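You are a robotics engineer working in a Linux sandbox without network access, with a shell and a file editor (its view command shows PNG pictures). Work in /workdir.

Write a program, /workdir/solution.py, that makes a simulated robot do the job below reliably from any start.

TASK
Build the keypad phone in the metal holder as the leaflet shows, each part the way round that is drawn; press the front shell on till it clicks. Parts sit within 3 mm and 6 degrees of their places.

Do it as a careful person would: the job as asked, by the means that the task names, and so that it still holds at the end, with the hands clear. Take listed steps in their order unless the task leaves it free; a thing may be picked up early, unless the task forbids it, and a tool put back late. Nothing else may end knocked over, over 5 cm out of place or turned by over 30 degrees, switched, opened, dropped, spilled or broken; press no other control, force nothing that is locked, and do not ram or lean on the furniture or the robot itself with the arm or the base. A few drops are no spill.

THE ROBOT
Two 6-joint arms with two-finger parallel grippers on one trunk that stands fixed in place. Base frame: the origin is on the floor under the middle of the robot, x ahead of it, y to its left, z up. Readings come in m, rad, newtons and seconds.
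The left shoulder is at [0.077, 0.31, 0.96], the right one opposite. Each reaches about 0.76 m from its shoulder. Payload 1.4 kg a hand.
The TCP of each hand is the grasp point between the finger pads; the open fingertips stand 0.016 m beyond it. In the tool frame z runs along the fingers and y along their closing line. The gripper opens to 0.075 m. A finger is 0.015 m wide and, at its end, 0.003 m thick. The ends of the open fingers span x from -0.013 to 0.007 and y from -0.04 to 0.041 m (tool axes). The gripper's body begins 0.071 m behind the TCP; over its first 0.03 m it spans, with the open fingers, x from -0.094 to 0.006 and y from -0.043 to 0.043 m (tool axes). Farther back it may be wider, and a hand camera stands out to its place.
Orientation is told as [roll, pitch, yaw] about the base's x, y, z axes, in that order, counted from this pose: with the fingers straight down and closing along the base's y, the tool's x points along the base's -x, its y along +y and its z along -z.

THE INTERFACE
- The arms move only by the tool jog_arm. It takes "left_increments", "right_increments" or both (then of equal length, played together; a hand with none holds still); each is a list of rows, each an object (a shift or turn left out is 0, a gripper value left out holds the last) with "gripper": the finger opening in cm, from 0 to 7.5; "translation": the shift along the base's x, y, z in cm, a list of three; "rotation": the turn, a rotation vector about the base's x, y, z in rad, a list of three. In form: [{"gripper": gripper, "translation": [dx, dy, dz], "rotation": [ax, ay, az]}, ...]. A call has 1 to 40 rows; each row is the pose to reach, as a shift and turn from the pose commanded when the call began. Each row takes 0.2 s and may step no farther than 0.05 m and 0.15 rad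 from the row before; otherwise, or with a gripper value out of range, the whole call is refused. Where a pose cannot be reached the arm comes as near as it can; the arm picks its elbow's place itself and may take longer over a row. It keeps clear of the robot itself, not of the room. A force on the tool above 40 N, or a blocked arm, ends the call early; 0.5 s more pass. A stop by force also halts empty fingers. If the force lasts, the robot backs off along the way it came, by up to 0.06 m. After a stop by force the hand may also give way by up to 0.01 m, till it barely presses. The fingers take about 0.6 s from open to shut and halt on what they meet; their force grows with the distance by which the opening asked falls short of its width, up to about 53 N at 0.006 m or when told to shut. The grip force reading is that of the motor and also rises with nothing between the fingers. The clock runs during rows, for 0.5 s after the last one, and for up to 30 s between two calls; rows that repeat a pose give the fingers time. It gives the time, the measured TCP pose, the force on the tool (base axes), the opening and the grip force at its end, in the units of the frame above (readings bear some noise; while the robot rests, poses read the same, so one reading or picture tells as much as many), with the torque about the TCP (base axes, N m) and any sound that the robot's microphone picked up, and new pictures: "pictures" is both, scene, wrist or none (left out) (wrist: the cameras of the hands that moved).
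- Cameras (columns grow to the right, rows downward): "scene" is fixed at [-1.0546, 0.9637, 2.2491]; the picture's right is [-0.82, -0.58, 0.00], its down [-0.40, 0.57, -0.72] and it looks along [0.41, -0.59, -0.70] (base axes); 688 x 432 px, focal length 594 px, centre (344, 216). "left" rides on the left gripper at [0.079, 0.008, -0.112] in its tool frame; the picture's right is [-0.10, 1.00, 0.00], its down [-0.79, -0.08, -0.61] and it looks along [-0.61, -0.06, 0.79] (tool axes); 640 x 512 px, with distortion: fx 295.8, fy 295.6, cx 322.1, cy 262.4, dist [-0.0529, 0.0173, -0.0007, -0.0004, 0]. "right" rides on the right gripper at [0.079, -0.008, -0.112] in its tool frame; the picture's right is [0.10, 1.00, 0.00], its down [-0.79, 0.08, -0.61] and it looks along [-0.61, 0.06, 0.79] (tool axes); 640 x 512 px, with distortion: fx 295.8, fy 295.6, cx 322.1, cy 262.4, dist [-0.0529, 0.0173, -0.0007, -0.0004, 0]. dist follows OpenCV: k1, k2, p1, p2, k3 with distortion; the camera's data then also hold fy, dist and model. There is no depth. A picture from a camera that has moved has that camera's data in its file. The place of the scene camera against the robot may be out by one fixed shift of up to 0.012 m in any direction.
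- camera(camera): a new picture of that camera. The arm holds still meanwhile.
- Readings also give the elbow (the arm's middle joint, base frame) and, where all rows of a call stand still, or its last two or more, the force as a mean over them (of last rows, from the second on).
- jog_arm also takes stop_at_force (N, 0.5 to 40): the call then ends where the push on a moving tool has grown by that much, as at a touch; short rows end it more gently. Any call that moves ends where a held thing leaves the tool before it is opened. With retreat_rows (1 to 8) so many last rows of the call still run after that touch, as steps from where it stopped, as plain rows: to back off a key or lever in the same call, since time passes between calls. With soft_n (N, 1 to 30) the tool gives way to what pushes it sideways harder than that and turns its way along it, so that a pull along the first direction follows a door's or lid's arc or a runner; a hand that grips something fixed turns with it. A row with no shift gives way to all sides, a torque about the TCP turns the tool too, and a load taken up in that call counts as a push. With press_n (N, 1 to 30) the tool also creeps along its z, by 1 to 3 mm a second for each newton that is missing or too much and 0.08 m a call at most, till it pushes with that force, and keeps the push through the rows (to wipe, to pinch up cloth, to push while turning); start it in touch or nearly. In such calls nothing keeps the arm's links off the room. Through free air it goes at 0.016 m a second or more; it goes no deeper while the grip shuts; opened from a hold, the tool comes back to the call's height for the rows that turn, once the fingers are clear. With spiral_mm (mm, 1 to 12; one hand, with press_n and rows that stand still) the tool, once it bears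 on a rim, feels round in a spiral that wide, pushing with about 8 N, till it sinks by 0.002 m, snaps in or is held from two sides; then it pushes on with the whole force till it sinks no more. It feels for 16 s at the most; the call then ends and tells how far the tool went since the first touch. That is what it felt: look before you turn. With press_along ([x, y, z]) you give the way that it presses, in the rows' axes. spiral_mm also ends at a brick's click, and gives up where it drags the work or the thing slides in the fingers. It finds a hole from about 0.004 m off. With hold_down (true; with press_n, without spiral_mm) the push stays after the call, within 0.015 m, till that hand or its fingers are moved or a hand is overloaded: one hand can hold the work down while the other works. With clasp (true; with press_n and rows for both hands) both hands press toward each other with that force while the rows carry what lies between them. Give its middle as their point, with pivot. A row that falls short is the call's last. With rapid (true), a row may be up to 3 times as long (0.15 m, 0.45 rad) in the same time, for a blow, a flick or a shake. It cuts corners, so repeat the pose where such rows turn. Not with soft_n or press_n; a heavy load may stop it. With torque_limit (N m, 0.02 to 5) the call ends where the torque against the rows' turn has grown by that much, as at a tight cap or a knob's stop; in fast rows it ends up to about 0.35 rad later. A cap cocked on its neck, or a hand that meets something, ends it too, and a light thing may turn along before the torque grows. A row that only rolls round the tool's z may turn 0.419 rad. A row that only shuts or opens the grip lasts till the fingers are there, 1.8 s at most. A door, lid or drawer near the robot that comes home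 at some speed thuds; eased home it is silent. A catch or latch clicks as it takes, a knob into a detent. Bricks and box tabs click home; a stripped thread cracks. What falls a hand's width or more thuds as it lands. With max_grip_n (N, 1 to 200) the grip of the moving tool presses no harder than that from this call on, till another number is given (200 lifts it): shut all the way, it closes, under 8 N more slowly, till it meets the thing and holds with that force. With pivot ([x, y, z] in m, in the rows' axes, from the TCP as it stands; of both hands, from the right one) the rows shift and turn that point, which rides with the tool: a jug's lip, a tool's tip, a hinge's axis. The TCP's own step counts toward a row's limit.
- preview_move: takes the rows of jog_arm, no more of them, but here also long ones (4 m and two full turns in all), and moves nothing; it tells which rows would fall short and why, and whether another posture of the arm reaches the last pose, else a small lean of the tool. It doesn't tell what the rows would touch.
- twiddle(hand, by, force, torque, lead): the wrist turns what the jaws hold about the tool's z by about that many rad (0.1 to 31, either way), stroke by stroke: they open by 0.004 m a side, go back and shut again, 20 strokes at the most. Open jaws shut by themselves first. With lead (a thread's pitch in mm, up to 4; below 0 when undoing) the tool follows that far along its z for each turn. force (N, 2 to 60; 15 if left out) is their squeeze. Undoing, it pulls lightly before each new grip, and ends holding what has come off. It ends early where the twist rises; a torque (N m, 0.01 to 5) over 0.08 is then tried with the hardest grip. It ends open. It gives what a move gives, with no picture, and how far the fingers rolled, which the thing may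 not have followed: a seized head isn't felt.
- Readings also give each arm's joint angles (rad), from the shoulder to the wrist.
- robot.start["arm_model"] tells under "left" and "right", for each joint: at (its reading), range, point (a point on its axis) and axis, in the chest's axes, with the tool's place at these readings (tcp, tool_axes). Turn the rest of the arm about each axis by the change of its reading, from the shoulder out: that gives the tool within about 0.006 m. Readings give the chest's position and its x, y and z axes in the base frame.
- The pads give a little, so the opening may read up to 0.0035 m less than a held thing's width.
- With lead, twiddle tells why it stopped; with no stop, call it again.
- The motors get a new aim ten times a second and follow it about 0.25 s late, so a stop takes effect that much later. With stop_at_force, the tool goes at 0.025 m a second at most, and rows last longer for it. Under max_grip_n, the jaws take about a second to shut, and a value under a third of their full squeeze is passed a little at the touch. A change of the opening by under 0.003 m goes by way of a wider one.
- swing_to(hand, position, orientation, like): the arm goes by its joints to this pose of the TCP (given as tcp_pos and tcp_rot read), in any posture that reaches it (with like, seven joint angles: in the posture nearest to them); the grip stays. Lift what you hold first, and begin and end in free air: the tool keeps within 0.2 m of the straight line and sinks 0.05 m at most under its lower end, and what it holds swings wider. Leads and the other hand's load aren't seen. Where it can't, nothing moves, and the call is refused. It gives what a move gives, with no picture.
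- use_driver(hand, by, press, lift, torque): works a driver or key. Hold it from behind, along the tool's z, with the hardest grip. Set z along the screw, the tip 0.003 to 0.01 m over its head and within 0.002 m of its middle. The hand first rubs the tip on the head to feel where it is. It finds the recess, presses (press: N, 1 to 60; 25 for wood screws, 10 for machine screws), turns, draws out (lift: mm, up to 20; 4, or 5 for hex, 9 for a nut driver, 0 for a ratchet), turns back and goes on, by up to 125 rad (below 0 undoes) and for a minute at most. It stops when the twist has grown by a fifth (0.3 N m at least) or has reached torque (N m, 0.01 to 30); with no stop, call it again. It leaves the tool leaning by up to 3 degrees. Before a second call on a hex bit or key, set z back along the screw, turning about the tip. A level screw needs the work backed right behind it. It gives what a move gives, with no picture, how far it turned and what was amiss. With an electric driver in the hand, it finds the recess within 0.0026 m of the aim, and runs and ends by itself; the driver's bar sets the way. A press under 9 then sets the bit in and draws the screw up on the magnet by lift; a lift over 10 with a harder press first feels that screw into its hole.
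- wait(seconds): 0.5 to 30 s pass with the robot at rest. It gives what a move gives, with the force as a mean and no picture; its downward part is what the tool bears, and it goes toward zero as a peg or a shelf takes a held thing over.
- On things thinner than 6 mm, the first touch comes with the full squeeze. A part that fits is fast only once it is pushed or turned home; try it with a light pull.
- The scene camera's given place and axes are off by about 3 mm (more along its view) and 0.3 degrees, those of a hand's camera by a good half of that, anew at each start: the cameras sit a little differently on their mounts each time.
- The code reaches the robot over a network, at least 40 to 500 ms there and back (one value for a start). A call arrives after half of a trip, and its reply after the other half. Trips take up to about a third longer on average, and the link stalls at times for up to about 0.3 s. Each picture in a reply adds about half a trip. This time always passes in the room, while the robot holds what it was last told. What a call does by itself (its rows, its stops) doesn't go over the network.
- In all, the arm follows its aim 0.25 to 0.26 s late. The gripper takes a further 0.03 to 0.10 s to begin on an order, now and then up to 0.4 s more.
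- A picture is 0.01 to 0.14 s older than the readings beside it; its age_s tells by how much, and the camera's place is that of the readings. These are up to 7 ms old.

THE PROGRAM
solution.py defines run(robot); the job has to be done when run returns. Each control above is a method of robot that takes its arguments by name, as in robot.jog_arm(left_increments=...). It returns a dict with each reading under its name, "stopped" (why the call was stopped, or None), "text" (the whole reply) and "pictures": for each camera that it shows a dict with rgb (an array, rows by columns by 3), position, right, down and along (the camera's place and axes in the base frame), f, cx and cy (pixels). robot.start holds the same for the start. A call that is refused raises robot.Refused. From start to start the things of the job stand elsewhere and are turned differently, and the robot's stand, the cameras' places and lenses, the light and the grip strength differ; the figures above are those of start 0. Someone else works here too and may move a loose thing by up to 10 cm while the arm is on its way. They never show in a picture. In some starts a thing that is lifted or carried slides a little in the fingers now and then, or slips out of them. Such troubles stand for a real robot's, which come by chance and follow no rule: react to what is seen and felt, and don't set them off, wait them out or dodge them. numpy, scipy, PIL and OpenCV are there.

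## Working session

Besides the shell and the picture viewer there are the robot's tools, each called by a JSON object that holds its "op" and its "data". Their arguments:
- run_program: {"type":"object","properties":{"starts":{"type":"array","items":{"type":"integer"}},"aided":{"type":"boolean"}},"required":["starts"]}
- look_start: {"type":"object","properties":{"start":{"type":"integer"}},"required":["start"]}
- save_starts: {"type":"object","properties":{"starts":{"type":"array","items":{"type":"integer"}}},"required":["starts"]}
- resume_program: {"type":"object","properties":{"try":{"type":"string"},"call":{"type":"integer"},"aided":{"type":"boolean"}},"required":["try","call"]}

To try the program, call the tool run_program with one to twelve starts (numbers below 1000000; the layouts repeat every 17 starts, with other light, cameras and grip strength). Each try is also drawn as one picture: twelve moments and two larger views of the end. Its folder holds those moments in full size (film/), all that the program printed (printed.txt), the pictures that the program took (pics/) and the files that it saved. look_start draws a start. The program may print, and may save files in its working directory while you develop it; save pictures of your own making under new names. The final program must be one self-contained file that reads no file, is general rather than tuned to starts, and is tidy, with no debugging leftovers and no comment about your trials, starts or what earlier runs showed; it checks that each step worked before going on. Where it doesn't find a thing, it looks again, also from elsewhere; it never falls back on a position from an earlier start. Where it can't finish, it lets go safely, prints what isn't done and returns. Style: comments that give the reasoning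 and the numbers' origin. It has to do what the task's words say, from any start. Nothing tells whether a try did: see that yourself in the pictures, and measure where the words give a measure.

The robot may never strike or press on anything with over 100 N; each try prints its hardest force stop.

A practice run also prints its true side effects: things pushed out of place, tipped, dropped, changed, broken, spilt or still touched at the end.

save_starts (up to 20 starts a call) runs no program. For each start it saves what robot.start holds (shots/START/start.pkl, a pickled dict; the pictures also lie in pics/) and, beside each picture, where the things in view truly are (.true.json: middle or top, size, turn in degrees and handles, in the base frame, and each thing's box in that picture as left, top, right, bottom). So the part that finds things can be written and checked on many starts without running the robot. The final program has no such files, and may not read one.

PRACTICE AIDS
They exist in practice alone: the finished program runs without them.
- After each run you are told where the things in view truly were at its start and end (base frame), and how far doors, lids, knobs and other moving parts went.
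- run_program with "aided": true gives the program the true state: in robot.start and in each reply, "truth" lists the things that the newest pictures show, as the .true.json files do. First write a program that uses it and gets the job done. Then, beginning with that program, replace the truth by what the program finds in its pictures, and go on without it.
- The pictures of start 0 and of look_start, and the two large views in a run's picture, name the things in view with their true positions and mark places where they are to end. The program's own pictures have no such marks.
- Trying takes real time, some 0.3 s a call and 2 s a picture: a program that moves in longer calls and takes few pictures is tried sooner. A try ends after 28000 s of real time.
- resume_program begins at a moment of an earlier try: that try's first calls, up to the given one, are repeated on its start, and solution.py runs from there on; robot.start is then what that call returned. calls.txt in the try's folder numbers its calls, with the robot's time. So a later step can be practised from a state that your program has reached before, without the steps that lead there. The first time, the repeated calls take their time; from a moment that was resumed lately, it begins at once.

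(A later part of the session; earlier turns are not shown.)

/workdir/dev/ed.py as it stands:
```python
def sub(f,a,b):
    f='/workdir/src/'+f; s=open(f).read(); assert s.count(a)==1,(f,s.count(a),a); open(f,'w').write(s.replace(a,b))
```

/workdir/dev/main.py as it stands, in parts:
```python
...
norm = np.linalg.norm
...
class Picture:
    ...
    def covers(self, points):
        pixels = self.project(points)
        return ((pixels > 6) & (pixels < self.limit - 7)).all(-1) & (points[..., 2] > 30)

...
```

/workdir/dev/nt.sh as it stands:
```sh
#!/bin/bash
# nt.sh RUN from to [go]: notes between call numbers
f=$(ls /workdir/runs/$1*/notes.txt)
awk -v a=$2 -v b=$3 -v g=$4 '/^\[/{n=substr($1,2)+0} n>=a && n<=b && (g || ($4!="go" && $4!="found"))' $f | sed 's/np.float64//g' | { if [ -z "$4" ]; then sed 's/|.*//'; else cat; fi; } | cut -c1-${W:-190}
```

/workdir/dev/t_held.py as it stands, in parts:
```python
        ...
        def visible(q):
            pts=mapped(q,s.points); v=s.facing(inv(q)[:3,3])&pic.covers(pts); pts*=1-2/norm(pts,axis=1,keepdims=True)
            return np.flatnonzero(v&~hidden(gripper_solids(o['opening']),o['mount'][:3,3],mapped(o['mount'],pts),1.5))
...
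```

```bash
cd /workdir; cat src/c_vision.py; cat dev/ov.py | head -40; cat dev/pics.py
```

```text
# --------------------------------------------------------------------------
# Pictures: finding shapes and fitting them.
# --------------------------------------------------------------------------

WORK_AREA = (170, 720, -340, 380)    # x and y between which things are sought


def sample(image, pixels):
    grid = pixels.reshape(len(pixels), -1, 2).astype(np.float32)
    values = cv2.remap(image, grid[..., 0], grid[..., 1], cv2.INTER_LINEAR,
                       borderMode=cv2.BORDER_REPLICATE)
    return values.reshape(*pixels.shape[:-1], -1)


def contrast(change, shape, which, lenient):
    """How well changes of log colour, inward across edges, agree with their cues.

    In the fingers' shadow a light thing may be darker than its ground, so
    with lenient any change counts at an outline, though for less.
    """
    agreement = (change * shape.cues[which][:, None]).sum(2)
    if not lenient:
        return agreement
    return np.maximum(agreement, 0.35 * norm(change, axis=2) * (shape.group[which] == 0)[:, None])


class Fit:
    """A shape's pose in the camera's axes, and what the edges say about it."""

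    def __init__(self, pose, shape, shown, found, weights, pull, cost):
        self.pose = pose
        self.shown, self.found = shown, found    # indices of edge points
        self.weights, self.pull = weights, pull  # normal equations of a twist from the pose
        self.cost = cost                         # squared sigmas from the expected pose
        self.share = len(found) / len(shown)
        totals = np.bincount(shape.group[shown], minlength=len(shape.groups))
        hits = np.bincount(shape.group[found], minlength=len(shape.groups))
        self.shares = {name: hit / total for name, hit, total in zip(shape.groups, hits, totals)
                       if total >= 4}
        self.merit = len(found) - 0.5 * len(shown) - 0.25 * cost


class Picture:
    def __init__(self, data):
        self.rgb = data['rgb'].astype(np.float32)
        self.log = np.log(self.rgb + 20)         # the 20 keeps noise in the dark small
        self.focal = np.array([data['f'], data.get('fy', data['f'])])
        self.centre = np.array([data['cx'], data['cy']])
        self.distortion = data.get('dist', np.zeros(5))
        self.limit = np.array(self.rgb.shape[1::-1])
        self.slopes = {}

    def project(self, points):
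        k1, k2, p1, p2, k3 = self.distortion
        depth = np.maximum(points[..., 2], 1.0)
        x, y = np.clip(points[..., 0] / depth, -2, 2), np.clip(points[..., 1] / depth, -2, 2)
        r = x * x + y * y
        return self.centre + self.focal * np.stack(
            [x * k + 2 * p1 * x * y + p2 * (r + 2 * x * x),
             y * k + 2 * p2 * x * y + p1 * (r + 2 * y * y)], -1)

    def covers(self, points):
        pixels = self.project(points)
        return ((pixels > 6) & (pixels < self.limit - 7)).all(-1) & (points[..., 2] > 30)

    def edges(self, shape, pose, which):
        """Pixels of edge points, their outward normals, and pixels moved per twist."""
        points = shape.points[which]
        pixels = self.project(mapped(pose, points))
        rate = np.stack([self.project(mapped(pose, points + 0.01 * axis)) - pixels
                         for axis in np.eye(3)], -1) / 0.01
        normals = (rate @ shape.tangents[which][..., None])[:, ::-1, 0] * [1, -1]
        normals /= norm(normals, axis=1, keepdims=True)
        outward = (rate @ shape.outward[which][..., None])[..., 0]
        normals *= np.where((normals * outward).sum(1, keepdims=True) < 0, -1, 1)
        return pixels, normals, np.concatenate([rate, np.cross(points[:, None], rate)], -1)

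    def match(self, shape, pose, which, reach, lenient):
        """Seeks each edge along its normal, up to reach pixels away."""
        pixels, normals, _ = self.edges(shape, pose, which)
        offsets = np.arange(-reach - 2.5, reach + 2.6, 0.5)
        line = pixels[:, None] + offsets[:, None] * normals[:, None]
        beside = normals[:, None, ::-1] * [1, -1]
        profile = sum(sample(self.rgb, line + k * beside) for k in (-1, 0, 1)) / 3
        logs = np.log(profile + 20)
        drop, offsets = contrast(logs[:, 3:-7] - logs[:, 7:-3], shape, which, lenient), offsets[5:-5]
        nearness = np.exp(-0.5 * (offsets / (0.9 * reach)) ** 2)
        best = (np.minimum(drop, 0.5 + 0.2 * drop) * nearness).argmax(1)
        rows = np.arange(len(best))
        strength = drop[rows, best]
        # The cue picks the edge; its exact place is the steepest change of the
        # plain colours, since logarithms would pull it to the darker side.
        window = profile[rows[:, None], best[:, None] + np.arange(11)]
        difference = window[:, 1:3].mean(1) - window[:, 8:10].mean(1)
        level = (window * difference[:, None]).sum(2)
        slope = level[:, :-2] - level[:, 2:]
        peak = slope[:, 2:7].argmax(1) + 2
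        a, b, c = (slope[rows, peak + k] for k in (-1, 0, 1))
        fraction = np.clip(0.5 * (a - c) / np.minimum(a - 2 * b + c, -1e-6), -1, 1)
        targets = pixels + normals * (offsets[best] + 0.5 * (peak - 4 + fraction))[:, None]
        good = (strength > 0.07) & (b >= a) & (b >= c)      # grain gives about 0.02
        return which[good], targets[good], np.minimum(1, strength[good] / 0.25)

    def slope(self, blur):
        if blur not in self.slopes:
            smooth = cv2.GaussianBlur(self.log, (0, 0), blur)
            self.slopes[blur] = [cv2.Sobel(smooth, cv2.CV_32F, *order) * blur / 8
                                 for order in ((1, 0), (0, 1))]
        return self.slopes[blur]

    def scan(self, shape, pose, which, doubt, lenient):
        """Tries a grid of poses within three sigmas; gives the best few and the grid's step."""
        which = which[::max(1, len(which) // 70)]
        pixels, normals, rate = self.edges(shape, pose, which)
        root = np.linalg.cholesky(doubt)
        effect = (normals[:, None] @ rate)[:, 0] @ root / math.sqrt(len(which))
        _, sizes, axes = np.linalg.svd(effect, full_matrices=False)
        step = 1.0
        while np.prod(2 * np.floor(3 * sizes / step) + 1) > 6000:
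            step *= 1.15
        steps = [np.arange(-n, n + 1) for n in np.floor(3 * sizes / step)]
        grid = np.stack(np.meshgrid(*steps), -1).reshape(-1, len(sizes))
        sigmas = grid * step / np.maximum(sizes, 1e-9)
        near = norm(sigmas, axis=1) < 4
        grid, sigmas = grid[near], sigmas[near]
        twists = sigmas @ axes @ root.T
        moved = pixels[:, None] + (rate @ twists.T).transpose(0, 2, 1)
        slopes = self.slope(1 if step < 2.2 else 2 if step < 4.5 else 4)
        change = -sum(sample(slopes[k], moved) * normals[:, k, None, None] for k in (0, 1))
        score = np.tanh(contrast(change, shape, which, lenient) / 0.05).mean(0) - 0.004 * (sigmas ** 2).sum(1)
        poses = []
        while len(poses) < 3 and score.max() > -1:
            best = score.argmax()
            poses.append(pose @ motion(twists[best]))
            score[norm(grid - grid[best], axis=1) < 2.5] = -2
        return poses, step

    def refine(self, shape, pose, expected, doubt, visible, reach, lenient):
        """Robust least squares on the edges, held by the expected pose."""
        stiffness = inv(doubt)
        for reach in [r for r in (9, 6, 4, 3) if r <= reach] + [2, 1.5]:
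            shown = visible(pose)
            if len(shown) < 8:
                return None
            which, targets, strength = self.match(shape, pose, shown, reach, lenient)
            if len(which) < 6:
                return None
            for last in (False, False, True):
                pixels, normals, rate = self.edges(shape, pose, which)
                errors = ((targets - pixels) * normals).sum(1)
                # Blur and shading make a group of edges look too wide or too
                # narrow as a whole, by some 0.25 px: one more unknown each.
                rows = np.c_[(normals[:, None] @ rate)[:, 0],
                             shape.group[which][:, None] == np.arange(len(shape.groups))]
                trust = strength / (1 + (errors / max(0.45, reach / 3.5)) ** 2) ** 1.5 / 0.4 ** 2
                matrix, vector = rows.T @ (rows * trust[:, None]), rows.T @ (trust * errors)
                coupling = matrix[:6, 6:] @ inv(matrix[6:, 6:] + np.eye(len(shape.groups)) / 0.25 ** 2)
                weights = matrix[:6, :6] - coupling @ matrix[6:, :6]
                pull = vector[:6] - coupling @ vector[6:]
                away = twist(inv(expected) @ pose)
                if not last:
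                    pose = pose @ motion(np.linalg.solve(weights + stiffness, pull - stiffness @ away))
        found = which[np.abs(errors) < 0.75]
        return Fit(pose, shape, shown, found, weights, pull, away @ stiffness @ away)

    def fit(self, shape, expected, doubt, visible, scope=None, lenient=False):
        """The best fit near the expected pose, or None. Scope narrows the first scan."""
        shown = visible(expected)
        if len(shown) < 8:
            return None
        starts, step = self.scan(shape, expected, shown, doubt if scope is None else scope, lenient)
        best = None
        for start in starts:
            fit = self.refine(shape, start, expected, doubt, visible, 1.5 * step + 1.5, lenient)
            if fit and (best is None or fit.merit > best.merit):
                best = fit
            if best and best.share > 0.8:
                break
        return best

    def proposals(self, shape, camera, height, blocked):
        """Level poses at which the shape's top matches the picture, seen from above."""
        radius = norm(shape.size[:2]) / 2
        cell = float(np.clip(radius / 22, 1.0, 6.0))
        span = 1.3 * (camera[2, 3] - height) + 80         # farther out the view is too slanting
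        xs, ys = (np.arange(max(WORK_AREA[2 * k], camera[k, 3] - span),
                            min(WORK_AREA[2 * k + 1], camera[k, 3] + span), cell) for k in (0, 1))
        if min(len(xs), len(ys)) < 8:
            return []
        plane = np.stack([*np.meshgrid(xs, ys), np.full((len(ys), len(xs)), height + shape.size[2])], -1)
        points = mapped(inv(camera), plane)
        pixels = self.project(points)
        free = self.covers(points) & (sample(blocked, pixels)[..., 0] < 0.5)
        plan = sample(cv2.GaussianBlur(self.log, (0, 0), 0.5 * cell), pixels)
        half = int(radius / cell) + 2

        @functools.cache
        def field(cue):
            """Direction in which the cue falls, fading out where it hardly does."""
            level = cv2.GaussianBlur((plan @ cue).astype(np.float32), (0, 0), 0.7)
            slope = np.stack([cv2.Sobel(level, cv2.CV_32F, *order) / 8 for order in ((1, 0), (0, 1))])
            return -slope * free / np.sqrt((slope ** 2).sum(0) + 0.04 ** 2)

        @functools.cache
        def agreement(cue, sixteenth):
            angle = sixteenth * math.pi / 8
            cosine = field(cue)[0] * math.cos(angle) + field(cue)[1] * math.sin(angle)
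            return np.pad(cosine * np.abs(cosine), half).astype(np.float32)

        top = np.flatnonzero(shape.kind != FOOT)
        top = top[np.linspace(0, len(top) - 1, min(len(top), 110)).astype(int)]
        # Steps of yaw that move the corners by two cells.
        yaws = np.linspace(0, math.tau / shape.turns,
                           math.ceil(math.pi * radius / cell / shape.turns), endpoint=False)
        best, best_yaw = np.full(free.shape, -1.0), np.zeros(free.shape)
        for yaw in yaws:
            spots = np.round(mapped(flat(yaw=yaw), shape.points[top]) / cell + half).astype(int)
            angles = np.arctan2(shape.outward[top, 1], shape.outward[top, 0]) + yaw
            score = np.zeros(free.shape, np.float32)
            for (column, row, _), cue, angle in zip(spots, shape.cues[top], angles):
                values = agreement(tuple(cue), round(angle * 8 / math.pi) % 16)
                score += values[row:row + len(ys), column:column + len(xs)]
            score /= len(top)
            best_yaw[score > best] = yaw
            best = np.maximum(best, score)
        poses = []
        # A large thing may be half covered, and any long edge matches a part of it.
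        while len(poses) < 4 + min(radius, 90) / 5 and best.max() > 0.08:
            row, column = np.unravel_index(best.argmax(), best.shape)
            poses.append(flat(xs[column], ys[row], height, best_yaw[row, column]))
            cv2.circle(best, (int(column), int(row)), 4, -1, -1)
        return poses


"""ov.py RUN [cp] n1,n2,.. [thing] [scale]: replays with the current code and tiles overlays at those calls"""
import sys,io,contextlib,re,os; from replay import *; import dbg; from dbg import *
def replay(run,hook,upto=10**9,cp=None,quiet=True):
    r=Replay(run); src=open(r.d+'/solution.py').read(); m=re.search(r"^RESUME = '(.*)'",src,re.M); job=None
    if m or cp:
        f=f'{r.d}/cp_{cp}.pkl' if cp else m.group(1); r.start={} if m else r.start
        job=load_state(r,f)
    else: job=Job(r)
    r.index()
    o=Job.look
    def look(s,arm):
        o(s,arm); hook(s,r.n)
        if r.n>=upto: raise End('done')
    Job.look=look; dbg.LIMIT=99
    def is_clear(s,goal):
        return r.preview()
    try:
        with contextlib.redirect_stdout(io.StringIO() if quiet else sys.stdout):
            dbg.restore=lambda j:job; dbg._run(r) if job else None
    except (End,Failure) as e: print(e)
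    finally: Job.look=o
    return job
def crop(job,thing,scale,half=None):
    w=job.world; im=overlay(w,scale)
    if not thing: return im
    t=[t for t in w.things if t.name.startswith(thing)][0]
    p=mapped(inv(w.arm.camera()[0])@w.pose(t),np.zeros((1,3))); c=w.picture.project(p)[0]*scale; h=half or 240
    im=np.pad(im,((h,h),(h,h),(0,0))); x,y=np.clip(c,0,np.array(im.shape[1::-1])-2*h).astype(int); return im[y:y+2*h,x:x+2*h].copy()
if __name__=='__main__':
    a=sys.argv[1:]; run=a.pop(0); cp=None if a[0][0].isdigit() else a.pop(0); ns=list(map(int,a[0].split(','))); thing=a[1] if len(a)>1 else ''; scale=int(a[2]) if len(a)>2 else (4 if thing else 1); ims=[]
    def hook(job,n):
        if n in ns:
            im=crop(job,thing,scale); cv2.putText(im,str(n),(5,20),0,.7,(255,255,255),2); ims.append(im)
    replay(run,hook,max(ns),cp,quiet=not os.environ.get('V'))
    save('/tmp/a.png',tile(ims,3 if len(ims)!=4 else 2))
"""pics.py RUN n1,n2 [x0,y0,x1,y1 scale cols]"""
from replay import *
r=Replay(sys.argv[1]); ims=[]; box=list(map(int,sys.argv[3].split(','))) if len(sys.argv)>3 else [0,0,640,512]; k=float(sys.argv[4]) if len(sys.argv)>4 else 1
for n in map(int,sys.argv[2].split(',')):
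    for h in('left','right','scene'):
        if (n,h) in r.files:
            im=cv2.imread(r.files[n,h])[box[1]:box[3],box[0]:box[2],::-1]; im=cv2.resize(im,None,fx=k,fy=k,interpolation=cv2.INTER_CUBIC); cv2.putText(im,str(n),(5,20),0,.7,(255,255,255),2); ims.append(im)
save('/tmp/a.png',tile(ims,int(sys.argv[5]) if len(sys.argv)>5 else 3))
```

```bash
cd /workdir; W=330 bash dev/nt.sh 023_start21 176 200 go | tail -12; cd dev; python pics.py 023_start21 133,158,177,180,182,184 160,100,480,400 2 3
```

```text
[176 519s l] at [0.26 0.03 4.12] 0.27 [0.21 0.13 0.24] [0.2, 0.8, 1.3] | holder:0.97/0 front :0.89/1 rear s:0.95/0 main b:0.93/1 left m:1.00/0 right :1.00/0 batter:0.99/1 loudsp:0.67/0 motor:1.00/0 rear c:0.94/0
[177 522s l] sunk | holder:0.97/0 front :0.89/1 rear s:0.95/0 main b:0.93/1 left m:1.00/0 right :1.00/0 batter:0.99/1 loudsp:0.67/0 motor:1.00/0 rear c:0.94/0
[177 522s l] at [ 0.24 -0.11  0.34] 0.26 [0.22 0.14 0.25] [0.7, 0.3, 2.6] | holder:0.99/1 front :0.92/0 rear s:0.91/0 left m:1.00/0 right :1.00/0 batter:1.00/0 loudsp:0.69/0 motor:1.00/1 rear c:0.96/0
[182 531s l] go [ 0.33 -0.16  1.08] | holder:0.97/1 front :0.93/0 rear s:0.97/0 main b:0.80/0 left m:1.00/0 right :1.00/0 batter:0.96/1 keypad:0.70/0 loudsp:0.85/6 torch:0.90/2 motor:1.00/1
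Trying again: the rear camera is not where it was.
[185 538s l] go [-0.21  0.98 -4.32] | holder:0.99/2 front :0.95/1 rear s:0.92/2 main b:0.94/1 left m:0.97/1 right :0.98/0 batter:0.91/1 displa:0.90/0 loudsp:0.75/1 torch:0.88/0 motor:1.00/0
[187 541s l] go [-0.21 -0.84  3.77] | holder:0.98/2 front :0.92/0 rear s:0.92/1 main b:0.87/1 left m:1.00/0 right :1.00/0 batter:0.94/1 keypad:0.79/1 loudsp:0.88/2 torch:1.00/0 motor:1.00/0 earpie:0.62/1
[190 546s l] go [ 0.37 -1.51  0.18] | holder:0.98/1 front :0.95/0 rear s:0.92/1 main b:0.94/0 left m:1.00/0 right :0.87/0 batter:0.93/1 loudsp:0.87/4 torch:0.78/0 motor:1.00/0
[192 550s l] go [-0.    0.53  0.34] | holder:1.00/0 front :0.87/2 rear s:0.95/1 main b:0.98/1 left m:1.00/0 right :1.00/0 batter:0.92/1 displa:0.78/0 torch:0.71/0 motor:1.00/0
[195 556s l] go [-1.62  0.25 -0.73] | holder:0.95/0 front :0.90/0 rear s:0.91/0 left m:1.00/2 right :1.00/0 batter:0.93/1 loudsp:0.81/0 torch:0.67/0 motor:1.00/1
[197 560s l] go [ 1.56 -0.32  1.69] | holder:0.97/0 rear s:0.99/1 main b:0.92/0 left m:1.00/1 right :0.95/0 batter:0.91/0 loudsp:0.72/0
[199 565s l] go [-0.13  0.24 -0.46] | holder:0.98/1 front :0.91/0 rear s:0.91/0 main b:0.81/1 left m:1.00/0 right :1.00/0 batter:0.95/1 keypad:0.74/0 loudsp:0.84/8 torch:0.93/2 motor:1.00/1
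```

View /tmp/a.png

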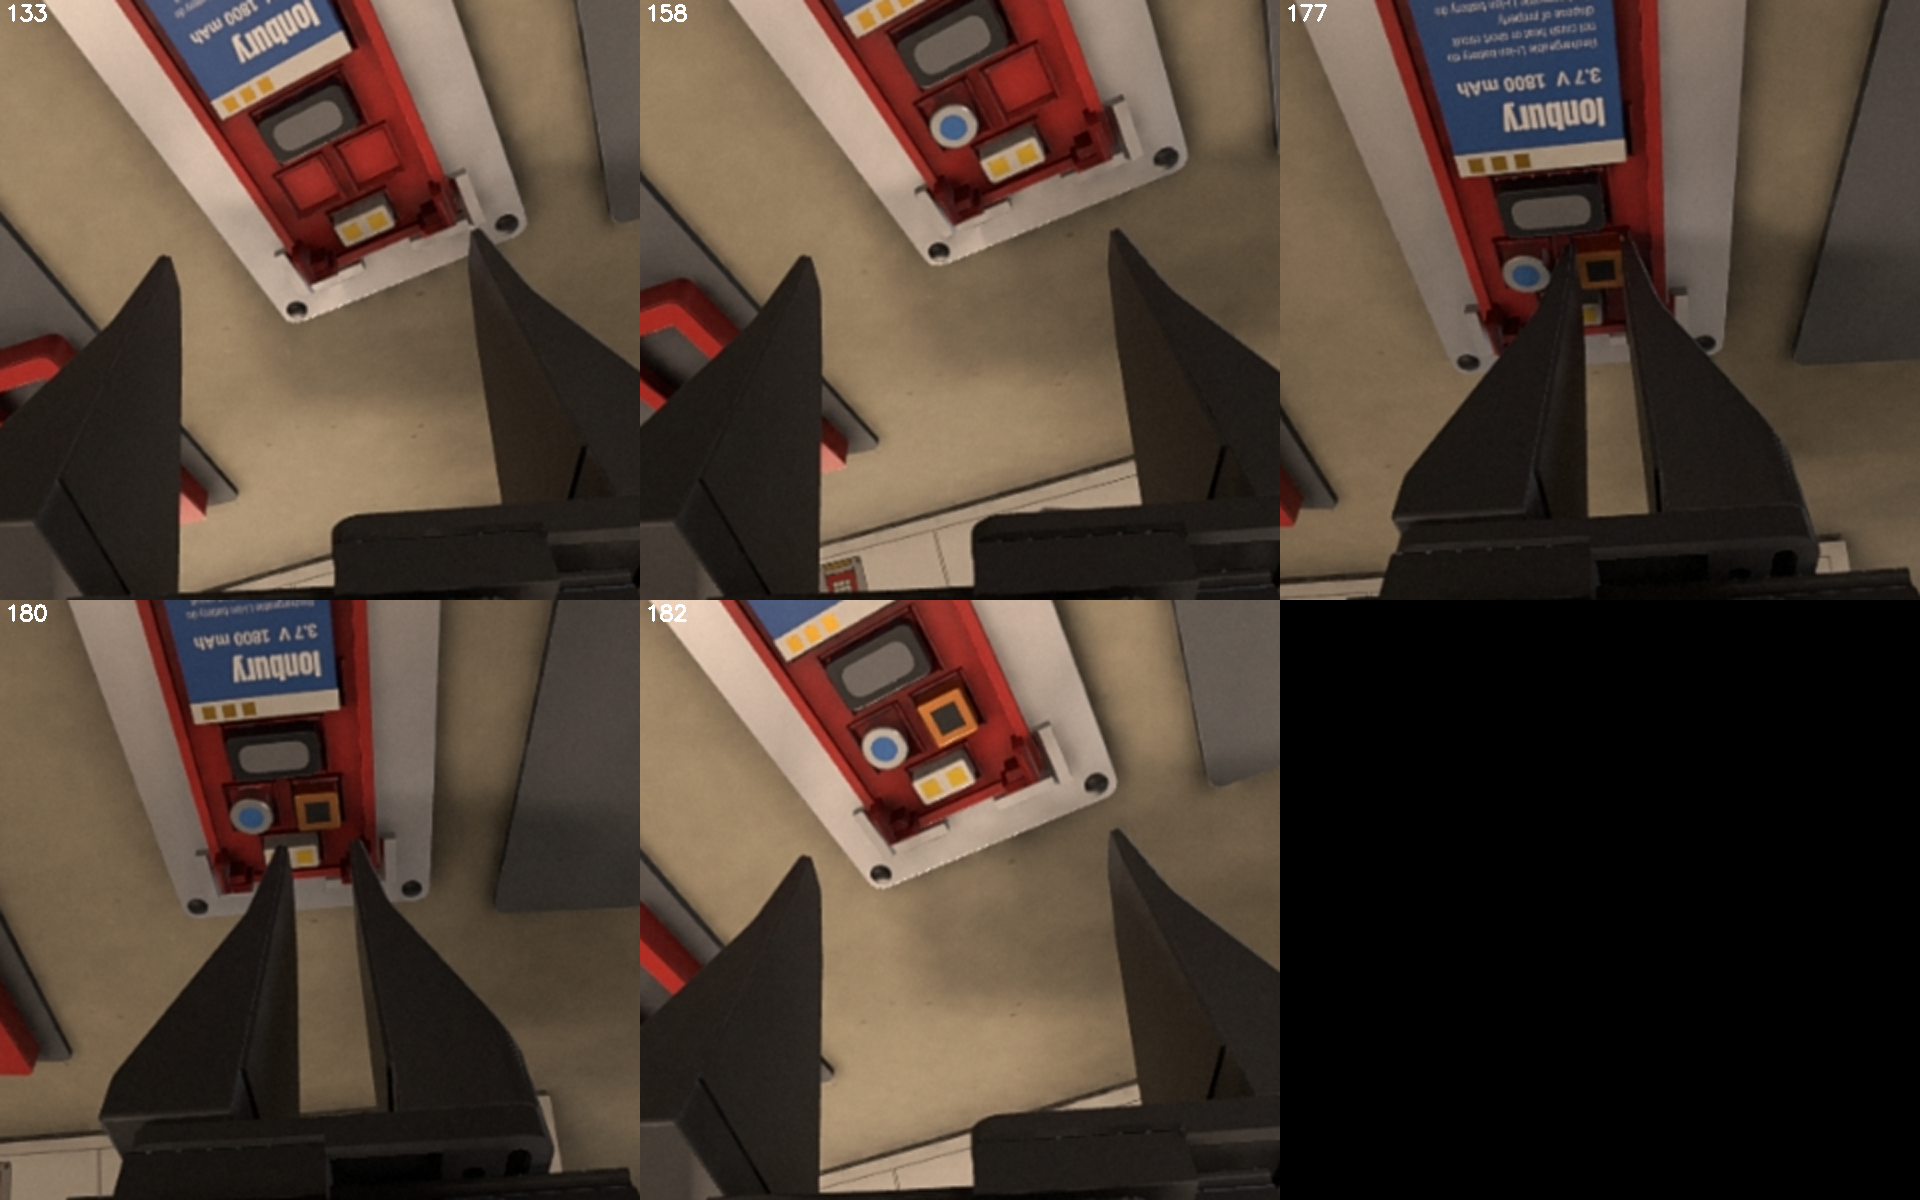

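```bash
cd /workdir; cat src/b_shapes.py; cat dev/t_held.py; cat dev/replay.py
```

```text
# --------------------------------------------------------------------------
# The things. Sizes were measured in close pictures from many sides. Each has
# its origin in the middle of its underside, with y toward the phone's top.
# --------------------------------------------------------------------------

TABLE = 740.0            # heights in the base frame: the bench,
MAT = TABLE + 4          # the grey mats on it,
PLATE = TABLE + 10       # the holder's plate
STAND = MAT + 8          # and the narrow stands that the parts lie on

# An edge is known by the mix of log(R, G, B) that is greater on its inner side.
# Logarithms make this independent of brightness and colour cast.
CUES = {
    'red': (1, -1, 0), 'green': (-1, 1, 0), 'blue': (-1, 0, 1), 'yellow': (.5, .5, -1),
    'light': (.33, .33, .33), 'dark': (-.33, -.33, -.33), 'metal': (-1, -.5, 1.5),
    'mat': (-1, -.6, .8), 'navy': (-1, -.4, .7), 'lit red': (2, 0, 0), 'shaded red': (-2, 0, 0),
}
# Where a side wall faces the camera its foot is the edge that shows; where it
# faces away, its top. Printed marks show from everywhere.
MARK, TOP, FOOT = range(3)


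class Shape:
    """Points along a thing's edges, and the solids that it fills."""

    def __init__(self, width, length, height, turns=1, pitch=2.0):
        self.size = np.array([width, length, height])
        self.turns = turns       # how many ways round it looks the same
        self.pitch = pitch
        self.rows, self.groups, self.solids, self.screens = [], [], [], []

    def line(self, start, end, outward, cue, kind, group):
        start, way = np.array(start, float), np.subtract(end, start)
        length = norm(way)
        if group not in self.groups:
            self.groups.append(group)
        count = max(1, round((length - 1) / self.pitch))
        inset = min(0.7, length / 2)         # corners are blurred
        for along in inset + (length - 2 * inset) * (np.arange(count) + 0.5) / count:
            self.rows.append(np.r_[start + way * along / length, way / length, outward,
                                   CUES[cue], kind, self.groups.index(group)])

    def ring(self, outline, z, cue, kind, group, hole=False, skip=None):
        for k, (a, b) in enumerate(zip(outline, np.roll(outline, -1, 0))):
            if k != skip:
                outward = np.array([b[1] - a[1], a[0] - b[0], 0]) / norm(b - a)
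                self.line((*a, z), (*b, z), -outward if hole else outward, cue, kind, group)

    def block(self, outline, bottom, top, cue, foot=True):
        self.ring(outline, top, cue, TOP, 'outline')
        if foot:
            self.ring(outline, bottom, cue, FOOT, 'outline')
        self.solids.append(prism(outline, bottom, top))

    def finish(self):
        rows = np.array(self.rows)
        self.points, self.tangents, self.outward, self.cues = np.split(rows[:, :12], 4, axis=1)
        self.kind, self.group = rows[:, 12:].T.astype(int)
        self.corners = np.c_[rectangle(0, 0, *self.size[:2]), np.zeros(4)]
        return self

    def facing(self, eye):
        """Which edge points the thing itself lets an eye see."""
        rays = eye - self.points
        front = (rays * self.outward).sum(1) > 0
        shown = (self.kind == MARK) | (front == (self.kind == FOOT))
        steep = rays[:, 2] > 0.2 * norm(rays, axis=1)
        return shown & steep & ~hidden(self.screens, eye, self.points, -0.25)


QUADRANTS = list(itertools.product((-1, 1), repeat=2))


def holder_shape():
    shape = Shape(86, 158, 4)        # its origin lies in the top of the plate
    shape.block(rectangle(0, 0, 85.9, 158.1, 5), -10, 0, 'metal', foot=False)
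    shape.ring(rectangle(0, -73.15, 52, 6), 0, 'yellow', MARK, 'strip')
    for sx, sy in QUADRANTS:
        shape.ring(circle(sx * 37.05, sy * 73.1, 3.5, 12), 0.3, 'dark', MARK, 'screws')
        shape.solids.append(prism(rectangle(sx * 28, sy * 56, 3, 14), 0, 4))
        shape.solids.append(prism(rectangle(sx * 18, sy * 63, 19, 3), 0, 4))
    return shape.finish()


def mat_shape(length, stands):
    """A mat with its stands (x, y, width, length); its y points away from the robot."""
    shape = Shape(170, length, 4, turns=2, pitch=6.0)
    for s in (-1, 1):
        x, y = s * 85, s * length / 2
        shape.line((x, 6 - length / 2, 3.75), (x, length / 2 - 6, 3.75), (s, 0, 0), 'mat', TOP, 'sides')
        shape.line((-79, y, 3.75), (79, y, 3.75), (0, s, 0), 'mat', TOP, 'ends')
    shape.solids = [prism(rectangle(0, 0, 170, length), 0, 3.75)]
    shape.solids += [prism(rectangle(*stand), 3.75, STAND - TABLE) for stand in stands]
    return shape.finish()


def rear_shape():
    shape = Shape(52, 122, 3.5)      # height of the rim; the corner posts stand higher
    for s in (-1, 1):
        for z, kind, side, end in ((3.5, TOP, 46, 13), (0, FOOT, 56, 21)):
            shape.line((s * 26.15, -side, z), (s * 26.15, side, z), (s, 0, 0), 'red', kind, 'outline')
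            shape.line((-end, s * 61.1, z), (end, s * 61.1, z), (0, s, 0), 'red', kind, 'outline')
        shape.line((s * 22.6, -46, 3.5), (s * 22.6, 46, 3.5), (-s, 0, 0), 'lit red', MARK, 'rim')
        shape.line((-13, s * 57.75, 3.5), (13, s * 57.75, 3.5), (0, -s, 0), 'lit red', MARK, 'rim')
    for pocket in ((0, 14.1, 24.6, 13.6), (-9.5, 32.1, 12.6, 12.6), (9.5, 32.1, 12.6, 12.6),
                   (0, 48.15, 16.6, 8.6)):
        shape.ring(rectangle(*pocket), 1.2, 'shaded red', FOOT, 'pockets', hole=True)
    shape.screens = [prism(rectangle(sx * 20, sy * 54, 10, 13), 3.5, 12) for sx, sy in QUADRANTS]
    shape.solids = shape.screens + [prism(rectangle(0, 0, 52, 122), 0, 3.7)]
    return shape.finish()


def front_shape():
    shape = Shape(52, 122, 12.8)
    shape.block(rectangle(0, 0, 51.9, 121.9, 4), 0, 12.8, 'red')
    shape.ring(rectangle(0, 22.15, 31.9, 34.8), 12.8, 'red', TOP, 'screen window', hole=True)
    shape.ring(rectangle(0, -29.1, 34.3, 44.2), 12.8, 'red', TOP, 'key window', hole=True)
    shape.ring(rectangle(0, 49.45, 12.1, 1.9), 12.8, 'red', MARK, 'slot', hole=True)
    return shape.finish()


def board_shape():
    shape = Shape(40.7, 110.6, 1.25)
    for z, kind in ((1.25, TOP), (0, FOOT)):     # the stretches that are free of guides
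        for s in (-1, 1):
            for a, b in ((-42, -17), (8, 31)):
                shape.line((s * 20.35, a, z), (s * 20.35, b, z), (s, 0, 0), 'green', kind, 'outline')
            shape.line((s * 11, 55.3, z), (s * 19, 55.3, z), (0, 1, 0), 'green', kind, 'outline')
        shape.line((-7, -55.3, z), (7, -55.3, z), (0, -1, 0), 'green', kind, 'outline')
    shape.ring(rectangle(0, 21.1, 26.2, 30.25), 1.25, 'green', MARK, 'outline', hole=True)     # the shield
    for column, row in itertools.product((-1, 0, 1), range(6)):
        shape.ring(circle(10.9 * column, -9.36 - 7.51 * row, 2.2, 6), 1.25, 'red', MARK, 'dots')
    shape.solids = [prism(rectangle(0, 0, 40.7, 110.6), 0, 1.25),
                    prism(rectangle(0, 49.5, 16, 9), 1.25, 2.8)]
    return shape.finish()


def battery_shape():
    shape = Shape(36, 52, 6.7)
    shape.ring(rectangle(0, -2.7, 36.15, 47), 6.7, 'blue', TOP, 'outline', skip=1)
    shape.ring(rectangle(0, 0, 36.15, 52.4), 0, 'blue', FOOT, 'outline')
    shape.line((-18, 20.8, 6.7), (18, 20.8, 6.7), (0, 1, 0), 'blue', MARK, 'strip')
    shape.ring(rectangle(0, 23.5, 36.15, 5.4), 6.7, 'light', MARK, 'strip', skip=3)
    for x in (4.03, 9.06, 14.09):
        shape.ring(rectangle(x, 23.6, 3.2, 3.5), 6.7, 'yellow', MARK, 'strip')
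    shape.solids = [prism(rectangle(0, 0, 36, 52), 0, 6.7)]
    return shape.finish()


def display_shape():
    shape = Shape(34.7, 43, 4.5)
    shape.block(rectangle(0, 0, 34.7, 43), 0, 4.5, 'light', foot=False)
    shape.ring(rectangle(0, 2.45, 32, 35.5), 4.5, 'dark', MARK, 'screen')
    shape.ring(rectangle(0, -19.13, 22.1, 4.75), 4.5, 'yellow', MARK, 'flex')
    return shape.finish()


def keypad_shape():
    shape = Shape(36, 46, 4.2)       # height of the base; the keys stand on it
    shape.block(rectangle(0, 0, 36.05, 46.15, 2), 0, 4.2, 'light', foot=False)
    for column, row in itertools.product((-1, 0, 1), range(4)):
        shape.ring(rectangle(10.93 * column, 7.52 * row - 18, 9.95, 6.4), 7.2, 'light', TOP, 'keys')
    shape.ring(rectangle(-10.55, 14.25, 10.85, 12.7), 7.2, 'green', MARK, 'green key')
    shape.ring(rectangle(10.55, 14.25, 10.85, 12.7), 7.2, 'red', MARK, 'red key')
    shape.screens = [prism(rectangle(0, -0.45, 31.8, 41.5), 4.2, 7.2)]
    shape.solids += shape.screens
    return shape.finish()


def small_shape(size, radius, turns, cue, marks, mark_cue, hole=False):
    """Its edges are rounded, so its outline lies 0.2 mm within its size."""
    shape = Shape(*size, turns=turns, pitch=1.2)
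    shape.block(rectangle(0, 0, size[0] - 0.4, size[1] - 0.4, radius), 0.2, size[2] - 0.2, cue)
    for outline in marks:
        shape.ring(outline, size[2] + 0.1, mark_cue, MARK, 'mark', hole)
    return shape.finish()


def speaker_shape():
    return small_shape((24, 13, 6.8), 2.5, 2, 'dark', [rectangle(0, 0, 18.7, 8.3, 4)], 'light')


def torch_shape():
    lamps = [rectangle(x, 0, 4.95, 4.95) for x in (-4, 4)]
    return small_shape((16.2, 8.3, 6.7), 0, 2, 'light', lamps, 'yellow')


def lens_shape():
    return small_shape((12, 12, 6.8), 0, 4, 'yellow', [rectangle(0, 0, 7.05, 7.05)], 'yellow', True)


def motor_shape():
    shape = Shape(12, 12, 6.8, turns=4)          # its side is a mirror and shows no edge
    shape.ring(circle(0, 0, 5.7, 24), 6.6, 'light', MARK, 'outline')
    shape.ring(circle(0, 0, 3.5, 20), 6.9, 'navy', MARK, 'mark')
    shape.solids = [prism(circle(0, 0, 6, 12), 0, 6.8)]
    return shape.finish()


def earpiece_shape():
    return small_shape((14, 7, 4.8), 0, 2, 'yellow', [rectangle(0, 0, 9, 3.05)], 'yellow', True)


# A finger is a blade. Its edge on the camera's side runs along the tool's z to
# this corner; its flat end is 13 mm wide and 2.7 mm thick, and from there it
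# widens by 0.7 and thickens by 0.16 mm for each mm (fitted to its silhouette).
# It touches a floor 1.3 mm sooner than the silhouette says.
FINGERTIP = np.array([7.0, 0.0, 17.3])
FINGER_POINTS = np.array([(x, y, FINGERTIP[2] - back) for back in (0, 2, 4, 7, 11, 16, 24, 34)
                          for x in np.linspace(7, -6 - 0.7 * back, 8)
                          for y in (0, 2.7 + 0.16 * back)])


def fingers_shape(opening):
    shape = Shape(13, opening, 0, pitch=1.5)
    tip, back = (7, 0, 16), (7, 2.68, 16)
    bend, root, heel = (7.6, 7.12, -11.66), (8.13, 12.05, -25), (-6, 0, 16)
    for s in (-1, 1):
        for a, b, outward in ((tip, back, (0, 0, 1)), (back, bend, (0, s, 0)),
                              (bend, root, (0, s, 0)), (tip, heel, (0, -s, 0))):
            ends = [(x, s * (opening / 2 + y), z) for x, y, z in (a, b)]
            shape.line(*ends, outward, 'dark', MARK, 'outline')
    return shape.finish()


def gripper_solids(opening):
    """What the fingers and their body hide from the hand's camera."""
    blade = [(7, 0, 16), (-6, 0, 16), (7, 3, 16), (-6, 3, 16)]
    blade += [(x, y, -71) for x in (9, -72) for y in (0, 27)]
    solids = [convex([(x, s * (opening / 2 + y), z) for x, y, z in blade]) for s in (-1, 1)]
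    return solids + [convex(list(itertools.product((8, -100), (-62, 62), (-62, -110))))]


"""t_held.py PART RUN.. : refits the held (or, with ALL=1, every close) view of a part with the current shapes"""
import sys,os; from replay import *; from dbg import *
name=sys.argv[1]; part=[p for p in lay_out()[2] if p.name==name][0]; s=part.shape; ims=[]; S=int(os.environ.get('S',240)); step=int(os.environ.get('STEP',1)); rows=[]
for run in sys.argv[2:]:
    for o in collected(run):
        if name not in o['things']: continue
        p,held,inst,sh=o['things'][name]; q=inv(o['cam'])@p
        if norm(q[:3,3])>190 or (not held and not os.environ.get('ALL')): continue
        pic=Picture(dict(o['data'],rgb=cv2.imread(o['file'])[:,:,::-1]))
        def visible(q):
            pts=mapped(q,s.points); v=s.facing(inv(q)[:3,3])&pic.covers(pts); pts*=1-2/norm(pts,axis=1,keepdims=True)
            return np.flatnonzero(v&~hidden(gripper_solids(o['opening']),o['mount'][:3,3],mapped(o['mount'],pts),1.5))
        f=pic.fit(s,q,spread(.5,.5,1.5,1),visible,lenient=held)
        if f is None: print(run,o['n'],'none'); rows.append((0,0))
        else: rows.append((f.share,len(f.found))); q=f.pose
        u=pic.project(q[:3,3][None]+q[:3,2]*3)[0].round().astype(int); h=int(max(11,norm(s.size[:2])*float(os.environ.get('Z',.62)))*296/norm(q[:3,3]))+1; k=S/(2*h)
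        im=np.pad(pic.rgb,((h,h),(h,h),(0,0)))[u[1]:u[1]+2*h,u[0]:u[0]+2*h]; im=cv2.resize(np.clip(255*(im/255)**.7,0,255).astype(np.uint8),(S,S),interpolation=cv2.INTER_CUBIC)
        for i in visible(q):
            v=np.round((pic.project(mapped(q,s.points[i:i+1]))[0]-u+h+.5)*k-.5).astype(int); cv2.circle(im,tuple(v.tolist()),1,(0,255,0) if f and i in f.found else (255,0,255),-1)
        cv2.putText(im,f'{run[-2:]}/{o["n"]} {sh:.2f}>{rows[-1][0]:.2f}',(3,14),0,.45,(255,255,255),1); ims.append((rows[-1][0],im))
R=np.array(rows); print(name,len(R),'share min/10%/median',np.percentile(R[:,0],[0,10,50]),'found',np.percentile(R[:,1],[0,10,50]))
ims.sort(key=lambda t:t[0]); N=int(os.environ.get('N',10)); sel=[ims[int(i)][1] for i in np.unique((np.linspace(0,1,N)**2*(len(ims)-1)).round())]
save(os.environ.get('O','/tmp/a.png'),tile(sel,1300//S))
import pickle, glob, json, sys, time, cv2, numpy as np
sys.path.insert(0,'/workdir/dev')
np.set_printoptions(precision=2,suppress=True,linewidth=190)
def read_log(run):
    d=glob.glob(f'/workdir/runs/{run}')[0]; L=[]
    with open(d+'/log.pkl','rb') as f:
        while True:
            try: L.append(pickle.load(f))
            except EOFError: break
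    return d,L
class End(BaseException): pass
class Replay:
    class Refused(Exception): pass
    def __init__(s,run):
        s.d,s.L=read_log(run); s.n=0; s.files={}
        for h in('left','right','scene'):
            F=sorted(glob.glob(f'{s.d}/pics/*_{h}.png'),key=lambda f:int(f.split('/')[-1].split('_')[0]))
            for l,f in zip([l for l in s.L if h in l[3]['pictures']],F): s.files[l[0],h]=f
        s.at={l[0]:l for l in s.L}; s.start=s.reply(0)
    def index(s): pass
    def reply(s,n):
        k,name,kw,r,t=s.L[0] if n==0 else s.at[n]; r=dict(r)
        r['pictures']={h:dict(p,rgb=cv2.imread(s.files[k,h])[:,:,::-1].copy()) for h,p in r['pictures'].items()}
        return r
    def __getattr__(s,name):
        if name.startswith('_'): raise AttributeError(name)
        def call(**k):
            s.n+=1
            if name=='preview_move' and s.n in s.at and s.at[s.n][1]!=name:
                s.n-=1; return {'text':'every row is in reach'}
            while name!='preview_move' and s.n in s.at and s.at[s.n][1]=='preview_move': s.n+=1
            if s.n not in s.at: raise End('log ends')
            kk=s.at[s.n][2]
            if s.at[s.n][1]!=name or set(kk)!=set(k): raise End(f'diverged at {s.n}: {set(kk)} vs {set(k)}')
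            return s.reply(s.n)
        return call
NAMES={'rear shell':'rear shell','small battery':'battery','loudspeaker':'loudspeaker','rear camera':'rear camera','vibration motor':'motor','torch module':'torch','main board':'main board','display module':'display','earpiece':'earpiece','keypad':'keypad','front shell':'front shell'}
def truth(start):
    T={}
    for f in glob.glob(f'/workdir/shots/{start%17}/pics/*.true.json'):
        for t in json.load(open(f))['things']:
            if t['name'] in NAMES: T[NAMES[t['name']]]=t
    return T
def overlay(world,scale=2,things=None):
    from dbg import mapped,inv
    pic=world.picture; im=cv2.resize(pic.rgb.astype(np.uint8),None,fx=scale,fy=scale,interpolation=cv2.INTER_CUBIC)
    cam=inv(world.arm.camera()[0])
    for t in things or world.things:
        if not t.known: continue
        pose=cam@world.pose(t); shown=world.visibility(t,pose)(pose)
        if not len(shown): continue
        for i,p in zip(shown,pic.project(mapped(pose,t.shape.points[shown]))):
            c=(255,255,0) if t.fit is None else (0,255,0) if i in t.fit.found else (255,0,255)
            u=np.round((p+.5)*scale-.5).astype(int); im[u[1],u[0]]=c
            if scale>1: im[u[1]:u[1]+2,u[0]:u[0]+2]=c
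    return im
def save(f,im): cv2.imwrite(f,np.ascontiguousarray(im[:,:,::-1]))
def tile(ims,c):
    h=max(i.shape[0] for i in ims); w=max(i.shape[1] for i in ims); r=(len(ims)+c-1)//c
    M=np.zeros((h*r,w*c,3),np.uint8)
    for k,i in enumerate(ims): M[(k//c)*h:(k//c)*h+i.shape[0],(k%c)*w:(k%c)*w+i.shape[1]]=i
    return M

def collected(run):
    import os
    d=glob.glob(f'/workdir/runs/{run}')[0]
    if not os.path.exists(d+'/col.pkl'): return pickle.load(open(f'/tmp/col_{run}.pkl','rb'))
    r=Replay(run); L=[]
    with open(d+'/col.pkl','rb') as f:
        while True:
            try: o=pickle.load(f)
            except EOFError: break
            o['file']=r.files[o['n'],o['side']]; L.append(o)
    return L
```

```bash
cd /workdir/dev; ALL=1 N=15 S=250 Z=.9 python t_held.py "rear camera" 023_start21 023_start24 | tail -5
```

```text
023_start21 49 noneTraceback (most recent call last):
  File "/workdir/dev/t_held.py", line 17, in <module>
    im=np.pad(pic.rgb,((h,h),(h,h),(0,0)))[u[1]:u[1]+2*h,u[0]:u[0]+2*h]; im=cv2.resize(np.clip(255*(im/255)**.7,0,255).astype(np.uint8),(S,S),interpolation=cv2.INTER_CUBIC)
                                                                            ~~~~~~~~~~^^^^^^^^^^^^^^^^^^^^^^^^^^^^^^^^^^^^^^^^^^^^^^^^^^^^^^^^^^^^^^^^^^^^^^^^^^^^^^^^^^^^^^
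cv2.error: OpenCV(4.12.0) /io/opencv/modules/imgproc/src/resize.cpp:4208: error: (-215:Assertion failed) !ssize.empty() in function 'resize'
```

View /tmp/a.png

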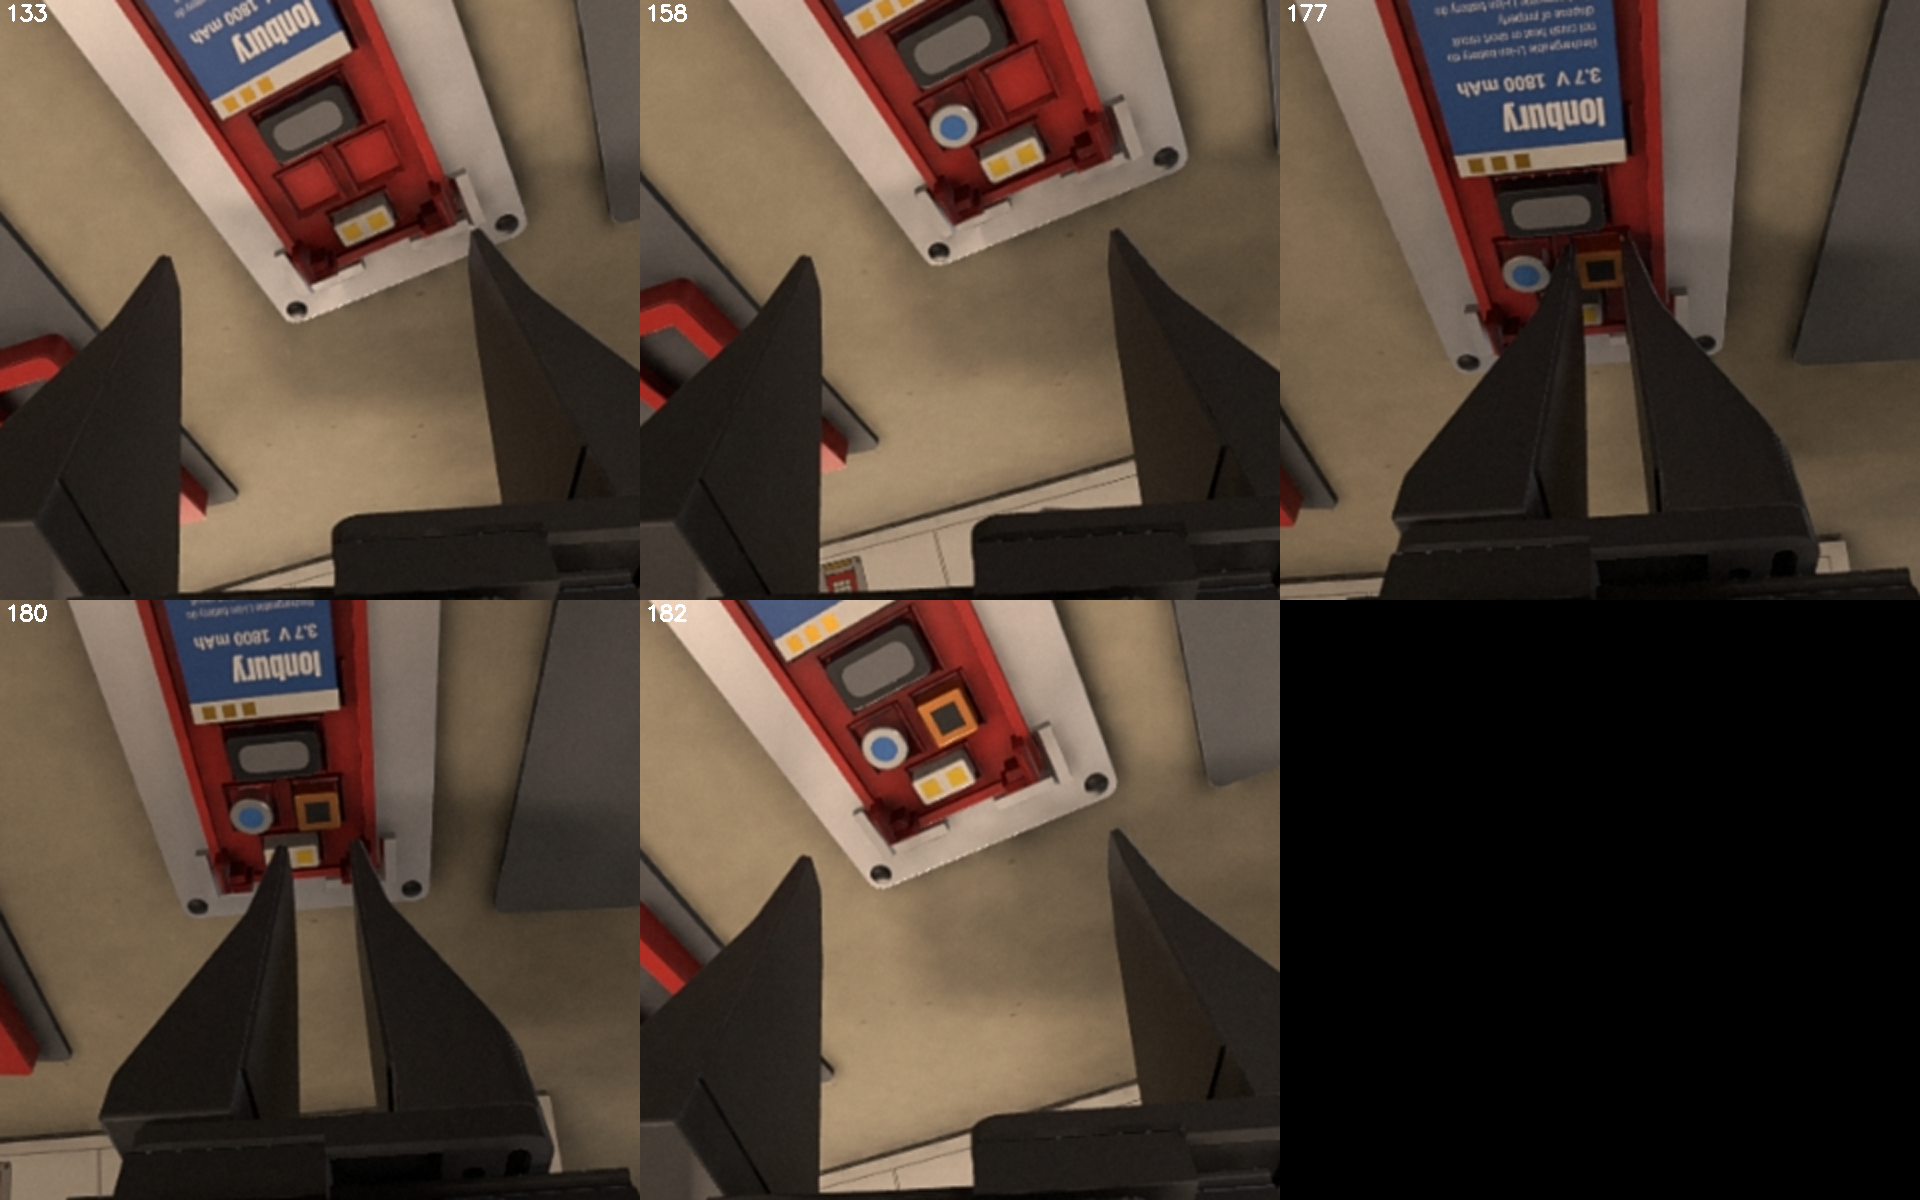

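```bash
cd /workdir/dev; python - <<'E'
from ed import sub
sub('/workdir/dev/t_held.py',"        def visible(q):","        if not pic.covers(q[:3,3][None])[0] or (os.environ.get('SEATED') and (held or norm((p-o['things']['holder'][0])[:2,3])>60)): continue\n        def visible(q):")
E
rm /tmp/a.png; SEATED=1 ALL=1 N=10 S=250 Z=.9 python t_held.py "rear camera" 023_start21 023_start24 | tail -5
```

```text
023_start21 49 noneTraceback (most recent call last):
  File "<stdin>", line 2, in <module>
  File "/workdir/dev/ed.py", line 2, in sub
    f='/workdir/src/'+f; s=open(f).read(); assert s.count(a)==1,(f,s.count(a),a); open(f,'w').write(s.replace(a,b))
                           ~~~~^^^
FileNotFoundError: [Errno 2] No such file or directory: '/workdir/src//workdir/dev/t_held.py'
Traceback (most recent call last):
  File "/workdir/dev/t_held.py", line 17, in <module>
    im=np.pad(pic.rgb,((h,h),(h,h),(0,0)))[u[1]:u[1]+2*h,u[0]:u[0]+2*h]; im=cv2.resize(np.clip(255*(im/255)**.7,0,255).astype(np.uint8),(S,S),interpolation=cv2.INTER_CUBIC)
                                                                            ~~~~~~~~~~^^^^^^^^^^^^^^^^^^^^^^^^^^^^^^^^^^^^^^^^^^^^^^^^^^^^^^^^^^^^^^^^^^^^^^^^^^^^^^^^^^^^^^
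cv2.error: OpenCV(4.12.0) /io/opencv/modules/imgproc/src/resize.cpp:4208: error: (-215:Assertion failed) !ssize.empty() in function 'resize'
```

View /tmp/a.png

```text
The path /tmp/a.png does not exist. Please provide a valid path.
```

```bash
cd /workdir/dev; python - <<'E'
from ed import sub
sub('../dev/t_held.py',"        def visible(q):","        if not pic.covers(q[:3,3][None])[0] or (os.environ.get('SEATED') and (held or norm((p-o['things']['holder'][0])[:2,3])>60)): continue\n        def visible(q):")
E
SEATED=1 ALL=1 N=10 S=250 Z=.9 python t_held.py "rear camera" 023_start21 023_start24 | tail -5
```

```text
rear camera 4 share min/10%/median [0.43 0.44 0.52] found [24.  24.6 29. ]
```

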